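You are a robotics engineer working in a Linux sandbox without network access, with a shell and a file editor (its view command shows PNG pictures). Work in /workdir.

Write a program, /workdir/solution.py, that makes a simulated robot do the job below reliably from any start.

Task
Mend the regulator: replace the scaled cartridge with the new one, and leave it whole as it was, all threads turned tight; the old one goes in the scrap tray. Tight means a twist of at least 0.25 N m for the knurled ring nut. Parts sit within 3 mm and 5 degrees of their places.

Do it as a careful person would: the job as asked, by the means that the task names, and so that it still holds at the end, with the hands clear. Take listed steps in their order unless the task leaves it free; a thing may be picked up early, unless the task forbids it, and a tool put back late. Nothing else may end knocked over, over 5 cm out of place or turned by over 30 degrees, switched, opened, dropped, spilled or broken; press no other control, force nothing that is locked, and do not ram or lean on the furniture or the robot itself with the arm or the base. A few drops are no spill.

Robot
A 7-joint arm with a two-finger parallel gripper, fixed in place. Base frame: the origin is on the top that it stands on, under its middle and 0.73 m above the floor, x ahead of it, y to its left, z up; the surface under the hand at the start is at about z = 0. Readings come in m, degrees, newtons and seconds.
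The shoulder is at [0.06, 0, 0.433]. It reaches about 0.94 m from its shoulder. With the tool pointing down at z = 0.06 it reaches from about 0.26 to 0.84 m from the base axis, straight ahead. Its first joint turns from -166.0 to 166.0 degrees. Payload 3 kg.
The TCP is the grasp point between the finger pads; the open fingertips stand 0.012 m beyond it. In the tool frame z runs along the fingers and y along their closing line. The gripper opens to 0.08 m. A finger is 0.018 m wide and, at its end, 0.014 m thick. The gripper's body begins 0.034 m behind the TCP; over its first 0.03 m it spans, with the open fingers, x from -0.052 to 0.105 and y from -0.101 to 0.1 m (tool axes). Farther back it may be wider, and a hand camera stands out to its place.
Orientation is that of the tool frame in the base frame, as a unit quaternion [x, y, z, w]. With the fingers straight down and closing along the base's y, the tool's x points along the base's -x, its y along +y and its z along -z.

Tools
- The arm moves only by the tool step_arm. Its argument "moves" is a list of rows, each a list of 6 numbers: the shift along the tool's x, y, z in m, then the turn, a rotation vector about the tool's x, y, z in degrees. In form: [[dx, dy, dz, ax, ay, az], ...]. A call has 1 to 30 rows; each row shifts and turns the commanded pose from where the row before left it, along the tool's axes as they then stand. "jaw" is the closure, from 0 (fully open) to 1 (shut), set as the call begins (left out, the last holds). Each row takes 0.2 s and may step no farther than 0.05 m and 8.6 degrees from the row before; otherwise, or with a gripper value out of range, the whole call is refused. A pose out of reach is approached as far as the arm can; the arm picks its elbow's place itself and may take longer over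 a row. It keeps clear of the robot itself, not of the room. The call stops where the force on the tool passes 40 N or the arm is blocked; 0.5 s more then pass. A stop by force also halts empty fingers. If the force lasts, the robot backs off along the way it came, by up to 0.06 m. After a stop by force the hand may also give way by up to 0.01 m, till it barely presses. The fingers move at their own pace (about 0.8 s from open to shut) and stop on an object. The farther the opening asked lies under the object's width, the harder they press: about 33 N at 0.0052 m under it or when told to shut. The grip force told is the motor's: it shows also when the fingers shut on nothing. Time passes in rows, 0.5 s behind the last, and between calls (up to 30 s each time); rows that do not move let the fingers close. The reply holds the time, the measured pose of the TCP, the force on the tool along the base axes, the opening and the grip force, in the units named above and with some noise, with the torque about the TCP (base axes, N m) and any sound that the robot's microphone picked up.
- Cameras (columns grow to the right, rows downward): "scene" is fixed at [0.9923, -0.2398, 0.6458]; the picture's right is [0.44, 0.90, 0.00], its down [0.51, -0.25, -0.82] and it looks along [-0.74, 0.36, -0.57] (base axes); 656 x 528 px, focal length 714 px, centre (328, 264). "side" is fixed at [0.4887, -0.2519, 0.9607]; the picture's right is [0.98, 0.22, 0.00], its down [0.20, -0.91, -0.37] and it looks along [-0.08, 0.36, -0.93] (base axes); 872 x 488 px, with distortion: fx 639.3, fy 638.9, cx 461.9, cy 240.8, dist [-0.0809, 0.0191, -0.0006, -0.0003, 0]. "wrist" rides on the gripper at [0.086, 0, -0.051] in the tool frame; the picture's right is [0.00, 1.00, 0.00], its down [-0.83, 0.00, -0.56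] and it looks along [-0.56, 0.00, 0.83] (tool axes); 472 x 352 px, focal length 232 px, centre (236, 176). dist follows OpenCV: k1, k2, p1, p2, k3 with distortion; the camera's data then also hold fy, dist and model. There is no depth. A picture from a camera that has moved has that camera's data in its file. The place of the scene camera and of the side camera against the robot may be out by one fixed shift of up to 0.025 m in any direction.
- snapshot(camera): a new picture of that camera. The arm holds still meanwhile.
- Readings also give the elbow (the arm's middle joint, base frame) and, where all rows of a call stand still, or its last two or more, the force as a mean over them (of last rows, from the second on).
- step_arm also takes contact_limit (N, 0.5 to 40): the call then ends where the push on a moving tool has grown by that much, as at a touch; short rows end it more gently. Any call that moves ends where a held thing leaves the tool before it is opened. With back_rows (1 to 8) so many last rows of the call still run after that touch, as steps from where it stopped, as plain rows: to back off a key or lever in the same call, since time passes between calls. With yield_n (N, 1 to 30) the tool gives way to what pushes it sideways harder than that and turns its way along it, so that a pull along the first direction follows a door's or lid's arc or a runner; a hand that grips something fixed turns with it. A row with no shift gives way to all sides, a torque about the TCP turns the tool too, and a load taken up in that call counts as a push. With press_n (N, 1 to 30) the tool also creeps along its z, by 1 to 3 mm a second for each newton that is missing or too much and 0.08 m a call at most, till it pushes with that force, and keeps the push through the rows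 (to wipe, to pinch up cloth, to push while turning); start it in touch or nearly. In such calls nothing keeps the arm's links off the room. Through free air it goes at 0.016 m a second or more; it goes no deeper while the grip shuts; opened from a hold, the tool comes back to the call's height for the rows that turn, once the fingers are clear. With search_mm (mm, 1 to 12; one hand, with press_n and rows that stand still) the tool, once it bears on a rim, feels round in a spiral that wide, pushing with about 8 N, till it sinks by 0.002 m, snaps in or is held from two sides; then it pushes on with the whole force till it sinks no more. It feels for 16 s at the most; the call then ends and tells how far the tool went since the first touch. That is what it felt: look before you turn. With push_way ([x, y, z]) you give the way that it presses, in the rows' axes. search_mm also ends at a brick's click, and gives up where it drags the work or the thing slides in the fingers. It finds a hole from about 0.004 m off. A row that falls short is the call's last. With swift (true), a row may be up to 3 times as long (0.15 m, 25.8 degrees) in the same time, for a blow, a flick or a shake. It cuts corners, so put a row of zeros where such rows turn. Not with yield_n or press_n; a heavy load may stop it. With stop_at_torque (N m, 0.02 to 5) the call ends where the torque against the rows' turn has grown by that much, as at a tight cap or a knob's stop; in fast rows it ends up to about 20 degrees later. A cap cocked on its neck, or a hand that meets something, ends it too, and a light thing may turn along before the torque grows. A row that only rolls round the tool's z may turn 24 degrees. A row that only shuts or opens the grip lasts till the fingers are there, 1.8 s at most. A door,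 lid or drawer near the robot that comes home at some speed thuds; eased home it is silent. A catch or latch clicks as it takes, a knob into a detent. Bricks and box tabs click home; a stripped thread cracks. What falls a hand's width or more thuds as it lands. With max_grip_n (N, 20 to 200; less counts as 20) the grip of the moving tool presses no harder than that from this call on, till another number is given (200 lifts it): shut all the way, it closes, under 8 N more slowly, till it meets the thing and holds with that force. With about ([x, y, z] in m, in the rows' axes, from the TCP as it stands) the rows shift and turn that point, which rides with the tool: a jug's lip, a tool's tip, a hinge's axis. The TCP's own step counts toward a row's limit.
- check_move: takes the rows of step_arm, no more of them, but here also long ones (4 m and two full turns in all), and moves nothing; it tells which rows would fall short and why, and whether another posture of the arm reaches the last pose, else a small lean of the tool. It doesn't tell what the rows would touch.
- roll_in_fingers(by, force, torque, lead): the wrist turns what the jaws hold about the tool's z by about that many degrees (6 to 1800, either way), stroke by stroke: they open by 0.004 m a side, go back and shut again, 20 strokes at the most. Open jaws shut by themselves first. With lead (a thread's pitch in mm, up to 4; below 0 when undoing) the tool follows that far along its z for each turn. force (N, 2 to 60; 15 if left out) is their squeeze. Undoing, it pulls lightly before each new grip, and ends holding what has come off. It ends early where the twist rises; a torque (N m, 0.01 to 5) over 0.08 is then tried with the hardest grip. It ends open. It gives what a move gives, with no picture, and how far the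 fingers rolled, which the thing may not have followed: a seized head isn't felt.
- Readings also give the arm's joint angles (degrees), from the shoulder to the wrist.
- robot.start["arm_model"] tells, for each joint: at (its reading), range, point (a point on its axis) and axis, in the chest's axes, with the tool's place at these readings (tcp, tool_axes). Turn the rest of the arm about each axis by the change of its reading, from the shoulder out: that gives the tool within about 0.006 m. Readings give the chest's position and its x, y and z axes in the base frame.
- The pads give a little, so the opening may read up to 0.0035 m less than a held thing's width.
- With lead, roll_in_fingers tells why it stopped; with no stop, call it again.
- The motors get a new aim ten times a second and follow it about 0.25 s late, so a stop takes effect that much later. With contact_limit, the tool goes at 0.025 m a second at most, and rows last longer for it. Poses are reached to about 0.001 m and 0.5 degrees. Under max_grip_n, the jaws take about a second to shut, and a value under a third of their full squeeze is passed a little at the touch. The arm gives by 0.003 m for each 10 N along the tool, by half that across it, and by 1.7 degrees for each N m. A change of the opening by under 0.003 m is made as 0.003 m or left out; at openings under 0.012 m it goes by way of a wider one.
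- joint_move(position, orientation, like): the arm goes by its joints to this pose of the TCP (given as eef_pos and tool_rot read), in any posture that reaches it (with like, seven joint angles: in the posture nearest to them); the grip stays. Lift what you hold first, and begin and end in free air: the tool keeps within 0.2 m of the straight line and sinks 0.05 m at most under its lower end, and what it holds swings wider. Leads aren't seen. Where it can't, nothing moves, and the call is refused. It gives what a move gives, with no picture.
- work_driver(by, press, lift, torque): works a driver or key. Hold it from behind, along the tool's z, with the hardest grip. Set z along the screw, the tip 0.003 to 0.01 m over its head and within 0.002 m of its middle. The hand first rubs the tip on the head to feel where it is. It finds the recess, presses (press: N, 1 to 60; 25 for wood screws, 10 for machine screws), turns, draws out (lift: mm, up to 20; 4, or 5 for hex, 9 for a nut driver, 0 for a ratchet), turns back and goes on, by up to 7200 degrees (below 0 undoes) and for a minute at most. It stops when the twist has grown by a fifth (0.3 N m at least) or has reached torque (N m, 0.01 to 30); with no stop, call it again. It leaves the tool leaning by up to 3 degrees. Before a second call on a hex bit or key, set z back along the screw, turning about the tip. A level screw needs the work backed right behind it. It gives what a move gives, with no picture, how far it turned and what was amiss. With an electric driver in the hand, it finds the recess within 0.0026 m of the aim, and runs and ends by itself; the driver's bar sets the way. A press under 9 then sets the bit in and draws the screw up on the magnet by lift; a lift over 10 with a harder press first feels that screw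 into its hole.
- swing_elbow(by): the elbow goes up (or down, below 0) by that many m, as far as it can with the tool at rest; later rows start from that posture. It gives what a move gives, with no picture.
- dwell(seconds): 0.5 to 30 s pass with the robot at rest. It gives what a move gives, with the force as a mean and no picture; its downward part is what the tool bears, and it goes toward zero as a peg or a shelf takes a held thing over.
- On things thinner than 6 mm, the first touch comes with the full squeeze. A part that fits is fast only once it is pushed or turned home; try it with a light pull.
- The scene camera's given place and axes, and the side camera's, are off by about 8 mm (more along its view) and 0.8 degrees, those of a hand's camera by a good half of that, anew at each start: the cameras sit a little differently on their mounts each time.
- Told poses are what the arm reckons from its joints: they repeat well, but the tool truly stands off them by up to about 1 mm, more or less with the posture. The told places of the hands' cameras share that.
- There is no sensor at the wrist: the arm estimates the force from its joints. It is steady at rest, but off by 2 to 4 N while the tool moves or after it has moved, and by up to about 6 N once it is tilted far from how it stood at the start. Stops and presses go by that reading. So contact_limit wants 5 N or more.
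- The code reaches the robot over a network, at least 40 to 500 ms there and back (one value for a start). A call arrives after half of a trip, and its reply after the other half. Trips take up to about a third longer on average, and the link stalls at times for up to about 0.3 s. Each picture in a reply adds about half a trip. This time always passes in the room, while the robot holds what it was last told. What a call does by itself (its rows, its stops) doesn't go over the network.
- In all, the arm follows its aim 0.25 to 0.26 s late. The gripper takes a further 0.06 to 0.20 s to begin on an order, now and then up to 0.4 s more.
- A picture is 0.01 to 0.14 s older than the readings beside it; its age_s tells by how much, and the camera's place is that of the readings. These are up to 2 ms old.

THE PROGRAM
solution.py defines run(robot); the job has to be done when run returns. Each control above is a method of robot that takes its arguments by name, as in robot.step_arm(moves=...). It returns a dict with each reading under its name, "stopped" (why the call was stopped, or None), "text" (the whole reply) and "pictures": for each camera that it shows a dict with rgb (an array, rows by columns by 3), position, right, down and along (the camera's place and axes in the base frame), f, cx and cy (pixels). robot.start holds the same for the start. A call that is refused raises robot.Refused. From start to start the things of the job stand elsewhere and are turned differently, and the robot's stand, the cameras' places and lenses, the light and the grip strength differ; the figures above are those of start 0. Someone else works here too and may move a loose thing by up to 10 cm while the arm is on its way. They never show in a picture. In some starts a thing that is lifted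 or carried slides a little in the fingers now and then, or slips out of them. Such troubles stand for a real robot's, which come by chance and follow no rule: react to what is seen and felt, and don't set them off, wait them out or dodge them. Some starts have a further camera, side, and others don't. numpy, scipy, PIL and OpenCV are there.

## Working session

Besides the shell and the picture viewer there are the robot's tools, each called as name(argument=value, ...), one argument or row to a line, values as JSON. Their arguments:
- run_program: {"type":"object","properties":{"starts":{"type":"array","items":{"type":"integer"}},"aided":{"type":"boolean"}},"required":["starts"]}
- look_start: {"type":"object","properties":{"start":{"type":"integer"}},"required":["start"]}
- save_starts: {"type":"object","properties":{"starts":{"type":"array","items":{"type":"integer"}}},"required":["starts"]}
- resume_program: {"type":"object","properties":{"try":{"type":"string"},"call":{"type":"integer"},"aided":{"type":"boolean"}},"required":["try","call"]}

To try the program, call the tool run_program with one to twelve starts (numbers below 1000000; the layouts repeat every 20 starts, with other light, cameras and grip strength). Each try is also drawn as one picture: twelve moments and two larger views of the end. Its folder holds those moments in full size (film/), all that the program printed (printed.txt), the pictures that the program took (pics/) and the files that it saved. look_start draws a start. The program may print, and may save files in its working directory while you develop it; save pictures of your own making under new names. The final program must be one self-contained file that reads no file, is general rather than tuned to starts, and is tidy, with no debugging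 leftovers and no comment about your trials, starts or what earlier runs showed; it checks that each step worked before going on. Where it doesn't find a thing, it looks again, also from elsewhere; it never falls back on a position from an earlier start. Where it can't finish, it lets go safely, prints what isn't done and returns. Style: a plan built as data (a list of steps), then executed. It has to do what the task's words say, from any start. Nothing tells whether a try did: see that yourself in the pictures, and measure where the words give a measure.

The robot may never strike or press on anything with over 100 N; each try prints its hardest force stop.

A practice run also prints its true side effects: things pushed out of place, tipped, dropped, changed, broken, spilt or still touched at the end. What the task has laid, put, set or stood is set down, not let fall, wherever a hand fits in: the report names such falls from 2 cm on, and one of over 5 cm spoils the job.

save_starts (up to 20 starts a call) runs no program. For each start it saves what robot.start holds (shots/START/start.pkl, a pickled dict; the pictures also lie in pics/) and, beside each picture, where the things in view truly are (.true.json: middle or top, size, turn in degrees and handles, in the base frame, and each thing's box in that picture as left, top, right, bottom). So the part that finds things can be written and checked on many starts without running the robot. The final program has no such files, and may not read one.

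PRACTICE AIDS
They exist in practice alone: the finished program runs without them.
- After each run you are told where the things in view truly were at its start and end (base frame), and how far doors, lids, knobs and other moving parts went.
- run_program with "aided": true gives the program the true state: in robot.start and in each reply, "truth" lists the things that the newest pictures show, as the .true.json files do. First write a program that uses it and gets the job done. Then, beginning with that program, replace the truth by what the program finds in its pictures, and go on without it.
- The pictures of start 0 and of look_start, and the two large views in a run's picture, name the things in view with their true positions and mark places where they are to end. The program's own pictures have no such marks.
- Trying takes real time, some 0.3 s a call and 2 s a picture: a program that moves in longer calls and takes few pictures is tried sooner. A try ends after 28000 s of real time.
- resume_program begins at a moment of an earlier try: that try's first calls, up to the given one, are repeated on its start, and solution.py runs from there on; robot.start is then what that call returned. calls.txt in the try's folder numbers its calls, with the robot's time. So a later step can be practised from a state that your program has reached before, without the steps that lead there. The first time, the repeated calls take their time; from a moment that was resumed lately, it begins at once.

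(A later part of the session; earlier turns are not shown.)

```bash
        """Makes sure of the topmost part in the regulator, and so of those under it."""
        for top in self.cell.stack()[1:][-1:]:
            for picture in self.view(top.middle, 0.16):
                self.eyes.align(picture)
                top.known = self.eyes.locate(top, picture, 0) or top in self.trusted
        self.stack_seen = not self.cell.lost()

    # ---- the ring nut

    def nut_grip(self, heading):
        rise = np.clip(self.nut_turned, 0, THREAD) / 360 * PITCH
        centre = raised(self.cell["regulator"].pose, NUT_GRIP_HEIGHT + rise)[:3, 3]
        return pose(centre) @ turned("z", heading) @ pose((NUT_GRIP_SHORT, 0, 0)) @ pointing(0, NUT_GRIP_LEAN)

    def nut_window(self):
        """The two headings between which the hand can swing round the nut."""
        headings = np.arange(0, 360, 5.0)
        grips = self.nut_grip(headings)
        room = np.minimum(*(self.cell.room(grips @ pose((0, 0, -back)), FULL_OPENING, self.cell.stack()) for back in (0, 0.05)))
        q = self.cell.kinematics.solve(grips)[0]
        room[np.abs(q - np.roll(q, 1, 0)).max(1) > 15] = 0
        for needed, steps in ((2 * CLEAR, 24), (2 * CLEAR, 18), (CLEAR, 18), (CLEAR, 12), (CLEAR, 6)):
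            windows = (np.arange(len(headings))[:, None] + np.arange(steps + 1)) % len(headings)
            twist = np.where(room[windows].min(1) >= needed, np.abs(q[windows, 4]).max(1), np.inf)
            if np.isfinite(twist.min()):
                return headings[twist.argmin()], headings[twist.argmin()] + 5 * steps
        raise Trouble("there is no room to swing the hand round the ring nut")

    def reach_nut(self, heading):
        grip = self.nut_grip(heading)
        self.travel(grip @ pose((0, 0, -0.05)), FULL_OPENING)
        if self.arm.move(grip, 0.005, contact_limit=10):
            raise Setback("something is in the way at the ring nut")

    def leave_nut(self):
        self.arm.move(self.arm.aim @ pose((0, 0, -0.05)), 0.02, opening=FULL_OPENING)

    def swing(self, start, end, step, pitch=0.0, **options):
        """Swings the hand round the nut. Gives the heading reached, and why it stopped short, or None."""
        headings = np.linspace(start, end, int(abs(end - start) / step) + 2)[1:]
        stop = self.arm.follow(list(raised(self.nut_grip(headings), (headings - start) / 360 * pitch)), **options)
        return end + wrapped(stance(self.arm.tool)[0] - end), stop

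    def stroke(self, start, end, step, **options):
        """Grips the nut, turns it from one heading toward another and lets go."""
        if abs(self.arm.set_jaws(0) - NUT_WIDTH) > 0.003:
            raise Setback("the fingers did not close on the ring nut")
        reached, stop = self.swing(start, end, step, PITCH, **options)
        self.nut_turned += reached - start
        self.arm.set_jaws(0.072)
        return reached, stop

    def unscrew(self):
        """Turns the ring nut off its thread. Lifting the bonnet shows whether it is free."""
        first, last = self.nut_window()
        self.reach_nut(first)
        while True:
            reached, stop = self.stroke(first, last, 7.5)
            if stop:
                raise Setback(f"the ring nut would not turn: {stop}")
            if self.nut_turned > THREAD + 45:
                break
            if self.swing(reached, first, 7.5)[1]:
                raise Setback("something is in the way at the ring nut")
        self.nut_turned = THREAD
        self.cell["bonnet"].shape = shape_at("bonnet", "regulator")
        self.leave_nut()
        return True

    def tighten(self):
        """Turns the ring nut on till it holds against the twist in a fresh grip, too."""
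        first, last = self.nut_window()
        self.reach_nut(last)
        while self.nut_turned > -THREAD:
            reached, stop = self.stroke(last, first, 4, stop_at_torque=TIGHT)
            if stop and last - reached < 20:
                self.log("tight", round(self.nut_turned), round(last - reached), stop)
                self.cell["bonnet"].shape = SHAPES["bonnet"]
                self.leave_nut()
                return True
            if self.swing(reached, last, 7.5)[1]:
                raise Setback("something is in the way at the ring nut")
        raise Trouble("the ring nut does not get tight")

    def inspect(self):
        """A last look from well above."""
        self.view(raised(self.cell["regulator"].pose, 0.08)[:3, 3], 0.3)
        return True


E
rm src/60_job.py; python3 - <<'E'
s=open('/workdir/src/00_head.py').read()
s+='''class Stuck(Setback):
    """A gripped part is held fast where it is."""


'''
open('/workdir/src/00_head.py','w').write(s)
s=open('/workdir/src/60_hand.py').read()
s=s.replace('''            self.find(thing, pictures + close)
''','''            self.find(thing, pictures + close)
        return True
''')
open('/workdir/src/60_hand.py','w').write(s)
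s=open('/workdir/src/70_plan.py').read()
s=s.replace('("withdraw",)','("inspect",)').replace("for number, (action, *arguments) in","for number, step in").replace("getattr(job, action)(*arguments)","job.do(*step)")
s=s.replace('''PLAN[number:]))
            return
''','''PLAN[number:]))
            with suppress(Trouble, robot.Refused):
                job.give_up()
            return
''')
open('/workdir/src/70_plan.py','w').write(s)
s=open('/workdir/src/00_head.py').read()
s=s.replace("from dataclasses","from contextlib import suppress\nfrom dataclasses")
open('/workdir/src/00_head.py','w').write(s)
E
cat > dev/debug.py <<'E'


import pickle, time, traceback, builtins
_run = run
_LOG, _TXT, _STEP = [], [], [None]


def note(*w):
    _TXT.append(" ".join(map(str, w)).replace("np.float64", ""))


def print(*w):
    note(*w)
    t = _TXT[-1]
    builtins.print(t[:50] if t.startswith("Not done") else "Done" if t.startswith("Done") else t[:600])


class _Spy:
    def __init__(self, robot):
        self._r = robot
        self.start, self.Refused = robot.start, robot.Refused
        self.n = 0
        self.job = None

    def __getattr__(self, name):
        f = getattr(self._r, name)

        def call(**kw):
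            r = f(**kw)
            self.n += 1
            e = {k: v for k, v in r.items() if k != "pictures"}
            e.update(n=self.n, call=name, kw=kw, step=_STEP[0])
            if self.job is not None:
                e["aim"] = self.job.arm.aim.copy()
                if name == "snapshot":
                    e["things"] = {k: (t.pose.copy(), t.where, t.known) for k, t in self.job.cell.things.items()}
                    e["mount"] = self.job.eyes.mount.copy()
            _LOG.append(e)
            if r.get("stopped") and not any(k in kw for k in ("contact_limit", "stop_at_torque", "search_mm")) and "left" not in r["stopped"]:
                print("   STOP", self.n, r["stopped"][:60], r["eef_pos"], r["opening"])
            return r
        return call


_init = Job.__init__


def _job_init(self, robot):
    _init(self, robot)
    robot.job = self


def _log(self, *w):
    loud = w[0] in ("setback", "search")
    (print if loud else note)("  ", self.arm.robot.n, *([_STEP[0][1:]] if loud else []), *[x[:60] if isinstance(x, str) else x for x in w])


def _traced(cls, name, tell):
    f = getattr(cls, name)

    def g(self, *a, **k):
        t = time.process_time()
        r = f(self, *a, **k)
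        tell(self, r, time.process_time() - t, *a)
        return r
    setattr(cls, name, g)


def _st(thing):
    return thing.name, getattr(thing, "stats", ""), (thing.place * 1e3).round(1), "tilt", round(float(tilt(thing.pose)), 1)


Job.__init__ = _job_init
Carrier.log = _log
_traced(Eyes, "search", lambda s, r, t, thing, pics, *a: note("     ", s.robot.n, "search", len(pics), r, *_st(thing), "cpu", round(t)))
_traced(Eyes, "locate", lambda s, r, t, thing, *a: note("     ", s.robot.n, "locate", r, *_st(thing)))
_traced(Eyes, "calibrate", lambda s, r, t, *a: note("     ", s.robot.n, "calibrate", *_st(s.cell["regulator"]), (inverse(s.bracket) @ s.mount)[:3, 3].round(4)))
_traced(Eyes, "check_hold", lambda s, r, t, thing, *a: (print if r else note)("     ", s.robot.n, "slide", round(r * 1e3, 1), thing.name, thing.stats))
_traced(Scout, "find", lambda s, r, t, thing, *a: (note if _STEP[0] == ("survey",) else print)("   ", s.arm.robot.n, "found", thing.where, *_st(thing)))
_traced(Carrier, "choose_grip", lambda s, r, t, thing, where: note("   ", s.arm.robot.n, "grip", thing.name, np.round(stance(r[0])), "->", where, np.round(stance(r[1])), r[1][:3, 3].round(3), "cpu", round(t, 1)))
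_do = Job.do


def _job_do(self, *step):
    _STEP[0] = step
    t = time.process_time()
    try:
        _do(self, *step)
    finally:
        note(*step, "call", self.arm.robot.n, "t", round(self.arm.reply["time_s"]), "cpu", round(time.process_time() - t), [round(x) for x in self.arm.reply["joint angles"]])


Job.do = _job_do


def run(robot):
    try:
        _run(_Spy(robot))
    except Exception:
        print(traceback.format_exc()[-600:])
    open("log.txt", "w").write("\n".join(_TXT))
    pickle.dump(_LOG, open("log.pkl", "wb"))
E
dev/build.sh dev/debug.py && wc -l solution.py && python3 -m pyflakes solution.py 2>&1 | head
```

```text
1701 solution.py
python3.13: No module named pyflakes
```

run_program(
  starts=[3],
)

```text
start 3: the program ran to its end; ended at 624 s after 296 calls; force stops 0; side effects: none; picture: runs/023_start3/film.png
truly, at the start (base frame, m): new cartridge middle [0.536, 0.277, 0.039], turned 12.0 degrees; regulator bonnet middle [0.45, 0.105, 0.124], turned 0.0 degrees; knurled ring nut middle [0.45, 0.105, 0.08], turned 0.0 degrees; scrap top [0.363, 0.232, 0.004], turned -10.0 degrees; scrap tray middle [0.363, 0.232, 0.015], turned -10.0 degrees
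truly, at the end (base frame, m): new cartridge middle [0.45, 0.105, 0.074], turned 8.0 degrees; regulator bonnet middle [0.451, 0.105, 0.124], turned -1.0 degrees; knurled ring nut middle [0.45, 0.105, 0.08], turned 114.0 degrees; scaled cartridge middle [0.362, 0.233, 0.043], turned 2.0 degrees; scrap top [0.363, 0.232, 0.004], turned -10.0 degrees; scrap tray middle [0.363, 0.232, 0.015], turned -10.0 degrees
Done
```

```bash
cd /workdir && ls && ls src dev runs 2>/dev/null | head -100 && wc -l src/* && cat dev/build.sh
```

```text
__pycache__
ba.py
bak
cell.py
dev
lib_motion.py
mont.py
pics
runs
shots
solution.py
src
start0
v
dev:
build.sh
cal.py
colfit.py
colstat.py
data.py
debug.py
fake.py
fakeall.sh
log.py
old_kin.py
ov.py
puttab.py
shapefit.py
truth_eyes.py

runs:
002_start0
003_start0
004_start0
005_start0
006_start0
007_start0
008_start0
009_start0
010_start0
011_start0
012_start0
013_start0
014_start0
015_start0
016_start0
017_start0
018_start0
019_start0
019_start5
019_start8
020_start0
021_start0
022_start1
022_start10
022_start2
022_start3
022_start4
022_start5
022_start6
022_start7
022_start8
022_start9
023_start3

src:
00_head.py
10_geom.py
20_shapes.py
30_arm.py
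40_cell.py
50_picture.py
52_search.py
55_eyes.py
60_hand.py
62_carry.py
64_job.py
70_plan.py
   27 src/00_head.py
   69 src/10_geom.py
  140 src/20_shapes.py
  139 src/30_arm.py
  182 src/40_cell.py
  224 src/50_picture.py
  145 src/52_search.py
  111 src/55_eyes.py
  136 src/60_hand.py
  207 src/62_carry.py
  185 src/64_job.py
   34 src/70_plan.py
 1599 total
#!/bin/bash
# build.sh [extra dev files...]
cd /workdir; cat src/*.py "$@" > solution.py; python3 -m py_compile solution.py
```

```bash
cd /workdir && cat src/00_head.py src/10_geom.py src/20_shapes.py src/30_arm.py
```

```text
"""Mend the pressure regulator: swap its scaled cartridge for the new one.

The job is the list PLAN at the end of this file. The things are found by fitting
their known shapes to the pictures. Lengths are in metres, angles in degrees.
"""
from contextlib import suppress
from dataclasses import dataclass, replace

import cv2
import numpy as np
from scipy.spatial.transform import Rotation


class Trouble(Exception):
    """A step cannot be finished."""


class Setback(Trouble):
    """Something went amiss that a fresh look and another try may mend."""


# ---------------------------------------------------------------- geometry

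class Stuck(Setback):
    """A gripped part is held fast where it is."""


MM = 0.001
UP = np.array([0.0, 0.0, 1.0])
inverse = np.linalg.inv


def length(v):
    return np.linalg.norm(v, axis=-1)


def unit(v):
    return v / np.maximum(length(v), 1e-12)[..., None]


def wrapped(degrees):
    return (degrees + 180) % 360 - 180


def bearing(v):
    return np.degrees(np.arctan2(v[..., 1], v[..., 0]))


def pose(position=(0, 0, 0), rotation=np.eye(3)):
    """One homogeneous transform, or a stack of them."""
    position = np.asarray(position, float)
    T = np.zeros(np.broadcast_shapes(position.shape[:-1], rotation.shape[:-2]) + (4, 4))
    T[..., :3, :3], T[..., :3, 3], T[..., 3, 3] = rotation, position, 1
    return T


def turned(axis, degrees):
    vector = np.multiply.outer(np.radians(degrees), np.eye(3)["xyz".index(axis)])
    return pose(rotation=Rotation.from_rotvec(vector).as_matrix())


def nudge(twist):
    """The transform of a shift and a rotation vector in radians."""
    return pose(twist[:3], Rotation.from_rotvec(twist[3:]).as_matrix())


def moved(T, points):
    return np.asarray(points) @ np.swapaxes(T[..., :3, :3], -1, -2) + T[..., None, :3, 3]


def raised(T, height):
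    return pose(np.multiply.outer(height, UP)) @ T


def tilt(T):
    return np.degrees(np.arccos(np.clip(T[..., 2, 2], -1, 1)))


def pointing(heading, lean=0.0):
    """The tool pointing down, its camera looking along heading and swung upward by lean."""
    return turned("z", heading) @ turned("y", 180 + np.asarray(lean))


def stance(T):
    """The heading and the lean of a tool pose."""
    heading = wrapped(bearing(T[..., :3, 1]) - 90)
    return heading, np.degrees(np.arctan2(T[..., 2, 0], -T[..., 2, 2]))


def grid(*axes):
    return np.stack(np.meshgrid(*axes, indexing="ij"), -1).reshape(-1, len(axes))


CIRCLE = turned("z", np.arange(0, 360, 22.5))[:, :3, 0]


# ---------------------------------------------------------------- shapes

BENCH, BLACK, WHITE, GREY, BRASS, YELLOW, RED, RUST, BLUE, STEEL, BROWN, VAGUE = range(12)


class Cone:
    """The surface that the line from (r0, z0) to (r1, z1) sweeps round the z axis of frame."""

    def __init__(self, start, end, colour, frame):
        self.start, self.step = np.array(start), np.subtract(end, start)
        self.colour, self.inward = colour, inverse(frame)
        self.radius = max(start[0], end[0])
        self.low, self.high = sorted((start[1], end[1]))
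        self.points = moved(frame, np.vstack([CIRCLE * r + z * UP for r, z in (start, end)]))

    def hit(self, origin, rays):
        o, d = moved(self.inward, origin[None])[0], rays @ self.inward[:3, :3].T
        b, a = unit(self.step) * (-1, 1)
        w0, w1 = a * self.start[0] + b * (self.start[1] - o[2]), -b * d[:, 2]
        A, B, C = d[:, 0] ** 2 + d[:, 1] ** 2, d[:, :2] @ o[:2], o[:2] @ o[:2]
        square = a * a * (B * B - A * C) + A * w0 * w0 - 2 * B * w0 * w1 + C * w1 * w1
        root = a * np.sqrt(np.maximum(square, 0)) * np.array([[-1], [1]])
        t = (w0 * w1 - a * a * B + root) / (a * a * A - w1 * w1 + 1e-15)
        r = np.sqrt(np.maximum(A * t * t + 2 * B * t + C, 0)) - self.start[0]
        z = o[2] + t * d[:, 2] - self.start[1]
        along = (r * self.step[0] + z * self.step[1]) / (self.step @ self.step)
        on = (square >= 0) & (t > 0) & (along >= 0) & (along <= 1) & (np.abs(a * r + b * z) < 1e-5)
        return np.where(on, t, np.inf).min(0)

    def distance(self, points):
        p = moved(self.inward, points)
        return np.hypot(np.maximum(length(p[:, :2]) - self.radius, 0),
                        p[:, 2] - np.clip(p[:, 2], self.low, self.high))


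class Box:
    """A block between two corners, given in mm in the axes of frame."""

    def __init__(self, corner, opposite, colour, frame=pose()):
        self.low, self.high = np.sort([corner, opposite], 0) * MM
        self.colour, self.inward = colour, inverse(frame)
        self.points = moved(frame, grid(*zip(self.low, self.high)))

    def hit(self, origin, rays):
        o, d = moved(self.inward, origin[None])[0], rays @ self.inward[:3, :3].T + 1e-12
        one, other = (self.low - o) / d, (self.high - o) / d
        near, far = np.minimum(one, other).max(1), np.maximum(one, other).min(1)
        return np.where((near < far) & (near > 0), near, np.inf)

    def distance(self, points):
        p = moved(self.inward, points)
        return length(p - np.clip(p, self.low, self.high))


def lathe(*profile, frame=pose()):
    """Cones through the points (r, z, colour up to this point) of a profile in mm."""
    return [Cone(np.multiply(a[:2], MM), np.multiply(b[:2], MM), b[2], frame)
            for a, b in zip(profile, profile[1:])]


def rod(radius, low, high, colour, frame=pose()):
    return lathe((0, low), (radius, low, colour), (radius, high, colour), (0, high, colour), frame=frame)


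def cartridge_shape(body, flange):
    return lathe((0, 0.5), (14.5, 0.5, body), (14.5, 9, body), (14.5, 24, VAGUE), (14.5, 39.3, body), (22.9, 39.3, flange),
                 (22.9, 42, flange), (16.3, 42, flange), (16.3, 45.6, body), (15.3, 46.6, body), (5.9, 46.6, body),
                 (5.9, 74.3, body), (4.9, 75.3, body), (0, 75.3, body))


def bonnet_shape(nut, foot=0):
    """The bonnet with the ring nut round it, the nut's foot so many mm over its own."""
    return (lathe((16, 0), (23.5, 0, BLACK), (23.5, 5, BLACK), (18.4, 5, BLACK), (18.2, 61.5, BLACK), (14.8, 65.3, BLACK),
                  (8.9, 65.3, BLACK), (8.9, 71.2, RED), (7.9, 72.2, RED), (0, 72.2, RED), frame=pose(foot * MM * UP))
            + lathe((25, 0), (27.2, 0, BRASS), (27.2, 33, BRASS), (19.1, 33, BRASS), (19.1, 28, VAGUE),
                    frame=pose((foot + nut) * MM * UP)))


def regulator_shape():
    pipe, branch = pose((0, 0, 0.0338)) @ turned("y", 90), pose((0.0417, 0, 0.0338)) @ turned("x", -90)
    shape = [Box((-113.3, -39.1, 0), (113.3, 39.1, 5), BLACK)]
    shape += rod(15.5, -62, 62, BRASS, pipe) + rod(10.7, 0, 45.7, BRASS, branch) + rod(13, 45.7, 66.7, RED, branch)
    shape += lathe((0, 13), (21.5, 13, BRASS), (21.5, 55, BRASS), (24, 55, BRASS), (24, 72, BRASS), (15, 72, BRASS),
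                   (15, 35, VAGUE), (0, 35, VAGUE))
    for side in (-1, 1):
        shape += rod(20, 58 * side, 80 * side, VAGUE, pipe) + rod(12, 79 * side, 104 * side, VAGUE, pipe)
        shape += [Box((84 * side, -22.8, 4), (97.2 * side, 22.8, 49.7), BLACK)]
    return shape


def tray_shape():
    shape = [Box((-63, -43, 0), (63, 43, 4), RUST), Box((-54, -52, 0), (54, 52, 4), RUST)]
    for side in (-1, 1):
        shape += [Box((62 * side, -46, 3), (65.7 * side, 46, 28), RUST), Box((-57, 51 * side, 3), (57, 54.8 * side, 28), RUST)]
        shape += rod(7, 3, 28, RUST, pose((0.057, 0.046 * side, 0))) + rod(7, 3, 28, RUST, pose((-0.057, 0.046 * side, 0)))
    return shape


def leaflet_shape():
    """A leaning board. Its origin lies under the drawing of the regulator from above."""
    board = pose((-0.101, -0.019, 0)) @ turned("x", 60)
    return [Box(*corners, colour, board) for *corners, colour in (
        ((-210, 0, -3), (210, 305, 0), WHITE), ((-202, 84, 0), (202, 298, 0.1), VAGUE),
        ((-152, 14, 0), (-48, 84, 0.1), VAGUE), ((28, 13, 0), (174, 63, 0.1), BLACK),
        ((50, 26, 0), (152, 49, 0.2), BRASS), ((83, 20, 0), (119, 56, 0.3), VAGUE),
        ((120, 49, 0), (135, 66, 0.2), BRASS), ((119, 66, 0), (136, 81, 0.2), RED))]


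def finger_shape(opening):
    """What the wrist camera sees of the fingers, in the tool frame."""
    shape, gap = [], opening / MM / 2
    for side in (-1, 1):
        shape += [Box((-10, (gap - 0.3) * side, -12), (10, (gap + 16) * side, 13), VAGUE),
                  Box((-11, (gap + 3) * side, -50), (11, (gap + 30) * side, -4), VAGUE)]
    return shape


SHAPES = {
    "stand": [Box((-216, -115, 0), (148, 228, 100), VAGUE)] + rod(95, 0, 430, VAGUE, pose((0.04, 0, 0))),
    "regulator": regulator_shape(),
    "tray": tray_shape(),
    "leaflet": leaflet_shape(),
    "old cartridge": cartridge_shape(BROWN, GREY),
    "new cartridge": cartridge_shape(WHITE, BLACK),
    "slip ring": lathe((17.8, 0), (23.2, 0, BLUE), (23.2, 8.2, BLUE), (17.8, 8.2, BLUE), (17.8, 0, BLUE)),
    "spring seat": lathe((6, 0), (14.8, 0, BRASS), (14.8, 11.3, BRASS), (8.6, 11.3, BRASS), (8.6, 16.2, BRASS),
                         (6, 16.2, BRASS), (6, 0, BRASS)),
    "spring": lathe((9, 1.5), (12.1, 1.5, STEEL), (12.1, 37, STEEL), (9, 37, STEEL), (9, 1.5, STEEL)),
    "spring button": lathe((0, 0.5), (8.6, 0.5, YELLOW), (8.6, 5.6, YELLOW), (13.2, 5.6, YELLOW), (13.2, 14.2, YELLOW),
                           (11.2, 15.8, YELLOW), (0, 15.8, YELLOW)),
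    "bonnet": bonnet_shape(-23),
}
NUT_LOOSE = {"regulator": bonnet_shape(-17), "bench": bonnet_shape(0), "astray": bonnet_shape(12)}


def shape_at(name, where):
    """A part's shape where it rests: the loose ring nut rides up on the bonnet."""
    return NUT_LOOSE.get(where, SHAPES[name]) if name == "bonnet" else SHAPES[name]


# ---------------------------------------------------------------- the arm

FULL_OPENING = 0.08
STILL = [0.0] * 6


class Kinematics:
    """The arm's chain, solved for many poses at once."""

    def __init__(self, start):
        model, chest = start["arm_model"], np.array(start["chest position"])
        self.home = np.radians(model["at"])
        self.low, self.high = np.radians(model["range"]).T
        self.points = np.array(model["point"]) + chest
        self.axes = unit(np.array(model["axis"], float))
        self.tool = pose(np.array(model["tcp"]) + chest,
                         Rotation.from_matrix(np.array(model["tool_axes"]).T).as_matrix())
        self.pivot = self.points[1] * (1, 1, 0)

    def forward(self, q):
        """Tool poses, and each joint's point and axis, for rows of joint angles."""
        T = np.tile(np.eye(4), (len(q), 1, 1))
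        points, axes = [], []
        for j, (point, axis) in enumerate(zip(self.points, self.axes)):
            points.append(T[:, :3, :3] @ point + T[:, :3, 3])
            axes.append(T[:, :3, :3] @ axis)
            R = Rotation.from_rotvec(np.outer(q[:, j] - self.home[j], axis)).as_matrix()
            T = T @ pose(point - R @ point, R)
        return T @ self.tool, np.stack(points, 1), np.stack(axes, 1)

    def roll(self, tools):
        """About what the last joint reads at these tool poses."""
        middle = np.degrees(self.low[6] + self.high[6]) / 2
        return middle + wrapped(bearing(tools[..., :3, 3] - self.pivot) - stance(tools)[0] - middle)

    def solve(self, tools):
        """Elbow-up joint angles for tool poses, the joints' places, and the degrees left to the nearest limit."""
        q = np.tile(np.radians([0.0, 25, 0, 125, 0, 40, 0]), (len(tools), 1))
        q[:, 0] = np.radians(bearing(tools[:, :3, 3] - 0.21 * tools[:, :3, 2] - self.pivot))
        q[:, 6] = np.radians(self.roll(tools))
        free = [0, 1, 3, 4, 5, 6]
        for _ in range(20):
            T, points, axes = self.forward(q)
            turn = Rotation.from_matrix(tools[:, :3, :3] @ T[:, :3, :3].transpose(0, 2, 1))
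            error = np.hstack([tools[:, :3, 3] - T[:, :3, 3], 0.3 * turn.as_rotvec()])
            J = np.concatenate([np.cross(axes, T[:, None, :3, 3] - points), 0.3 * axes], 2)[:, free]
            step = np.linalg.solve(J @ J.transpose(0, 2, 1) + 2e-4 * np.eye(6), J @ error[..., None])[..., 0]
            q[:, free] += step * np.minimum(1, 0.3 / (np.abs(step).max(1, keepdims=True) + 1e-9))
        limits, q = np.degrees(np.minimum(q - self.low, self.high - q).min(1)), np.degrees(q)
        # A straight elbow is singular; so is a straight wrist, unless it bends in the arm's plane.
        margin = np.min([limits, q[:, 3] - 35, 20 + np.maximum(q[:, 5], 0) - np.abs(q[:, 4]) / 2], 0)
        return q, points, np.where(np.abs(error).max(1) < 0.002, margin, -90.0)

    def sweep(self, start, goal, stride):
        """Poses that swing round the shoulder from one pose to another, rolling the way the wrist can."""
        ends = np.array([start, goal])
        spokes = ends[:, :3, 3] - self.pivot
        angle, radius, height = bearing(spokes), length(spokes[:, :2]), spokes[:, 2]
        heading = angle - self.roll(ends)
        first, last = turned("z", -heading) @ pose(rotation=ends[:, :3, :3])
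        twist = Rotation.from_matrix((inverse(first) @ last)[:3, :3]).as_rotvec()
        way = length(np.array([np.radians(np.ptp(angle)) * radius.max(), np.ptp(radius), np.ptp(height)]))
        count = int(max(way / stride, np.hypot(np.ptp(heading), np.degrees(length(twist))) / 7.5)) + 1
        s = np.arange(1, count + 1) / count
        angle, radius, height, heading = (a + (b - a) * s for a, b in (angle, radius, height, heading))
        place = self.pivot + turned("z", angle)[:, :3, 0] * radius[:, None] + np.outer(height, UP)
        twisted = pose(rotation=Rotation.from_rotvec(np.outer(s, twist)).as_matrix())
        return list(pose(place) @ turned("z", heading) @ first @ twisted)


def line(start, goal, stride):
    """Poses along the straight line from one pose to another."""
    shift = goal[:3, 3] - start[:3, 3]
    twist = Rotation.from_matrix(start[:3, :3].T @ goal[:3, :3]).as_rotvec()
    count = int(max(length(shift) / stride, np.degrees(length(twist)) / 7.5)) + 1
    return [pose(shift * s) @ start @ nudge(np.r_[0, 0, 0, twist * s]) for s in np.arange(1, count + 1) / count]


def closure(opening):
    return float(np.clip(1 - opening / FULL_OPENING, 0, 1))


class Arm:
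    """Turns poses in the base frame into the rows of step_arm."""

    def __init__(self, robot):
        self.robot = robot
        self.note(robot.start)
        self.aim = self.tool
        self.load = None  # the width of what the fingers carry

    def note(self, reply):
        self.reply, self.opening = reply, reply["opening"]
        self.tool = pose(reply["eef_pos"], Rotation.from_quat(reply["tool_rot"]).as_matrix())
        return reply

    def row(self, goal):
        step = inverse(self.aim) @ goal
        shift = step[:3, 3].round(4)
        turn = np.degrees(Rotation.from_matrix(step[:3, :3]).as_rotvec()).round(1)
        self.aim = self.aim @ nudge(np.r_[shift, np.radians(turn)])
        return [float(x) for x in (*shift, *turn)]

    def follow(self, poses, opening=None, **options):
        """Goes through the poses. Tells why it stopped short, or None."""
        if opening is not None:
            options["jaw"] = closure(opening)
        for first in range(0, len(poses), 30):
            start = self.aim
            reply = self.note(self.robot.step_arm(moves=[self.row(T) for T in poses[first:first + 30]], **options))
            stop = reply["stopped"] or ("out of reach" if "out of reach" in reply["text"] else None)
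            if stop and "contact_limit" in options and "row's line" in reply["text"]:
                way = unit(self.aim[:3, 3] - start[:3, 3])
                self.aim = pose(way * (way @ (self.tool[:3, 3] - self.aim[:3, 3]))) @ self.aim
            elif stop:
                self.aim = self.tool
            if self.load and ("left the tool" in (stop or "") or self.opening < self.load - 0.004):
                self.load = None
                raise Setback("the part slipped out of the fingers")
            if stop:
                return stop
        return None

    def move(self, goal, stride=0.03, **options):
        return self.follow(line(self.aim, goal, stride), **options)

    def trim(self):
        """In free air: lets the reckoned aim drift toward the measured pose, which scatters round it."""
        miss = inverse(self.aim) @ self.tool
        twist = np.r_[miss[:3, 3], Rotation.from_matrix(miss[:3, :3]).as_rotvec()]
        far = length(twist[:3]) > 2 * MM or length(twist[3:]) > np.radians(1.2)
        self.aim = self.aim @ nudge(twist * (1 if far else 0.3))

    def set_jaws(self, opening):
        self.load = None
        self.note(self.robot.step_arm(moves=[STILL], jaw=closure(opening)))
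        return self.opening
```

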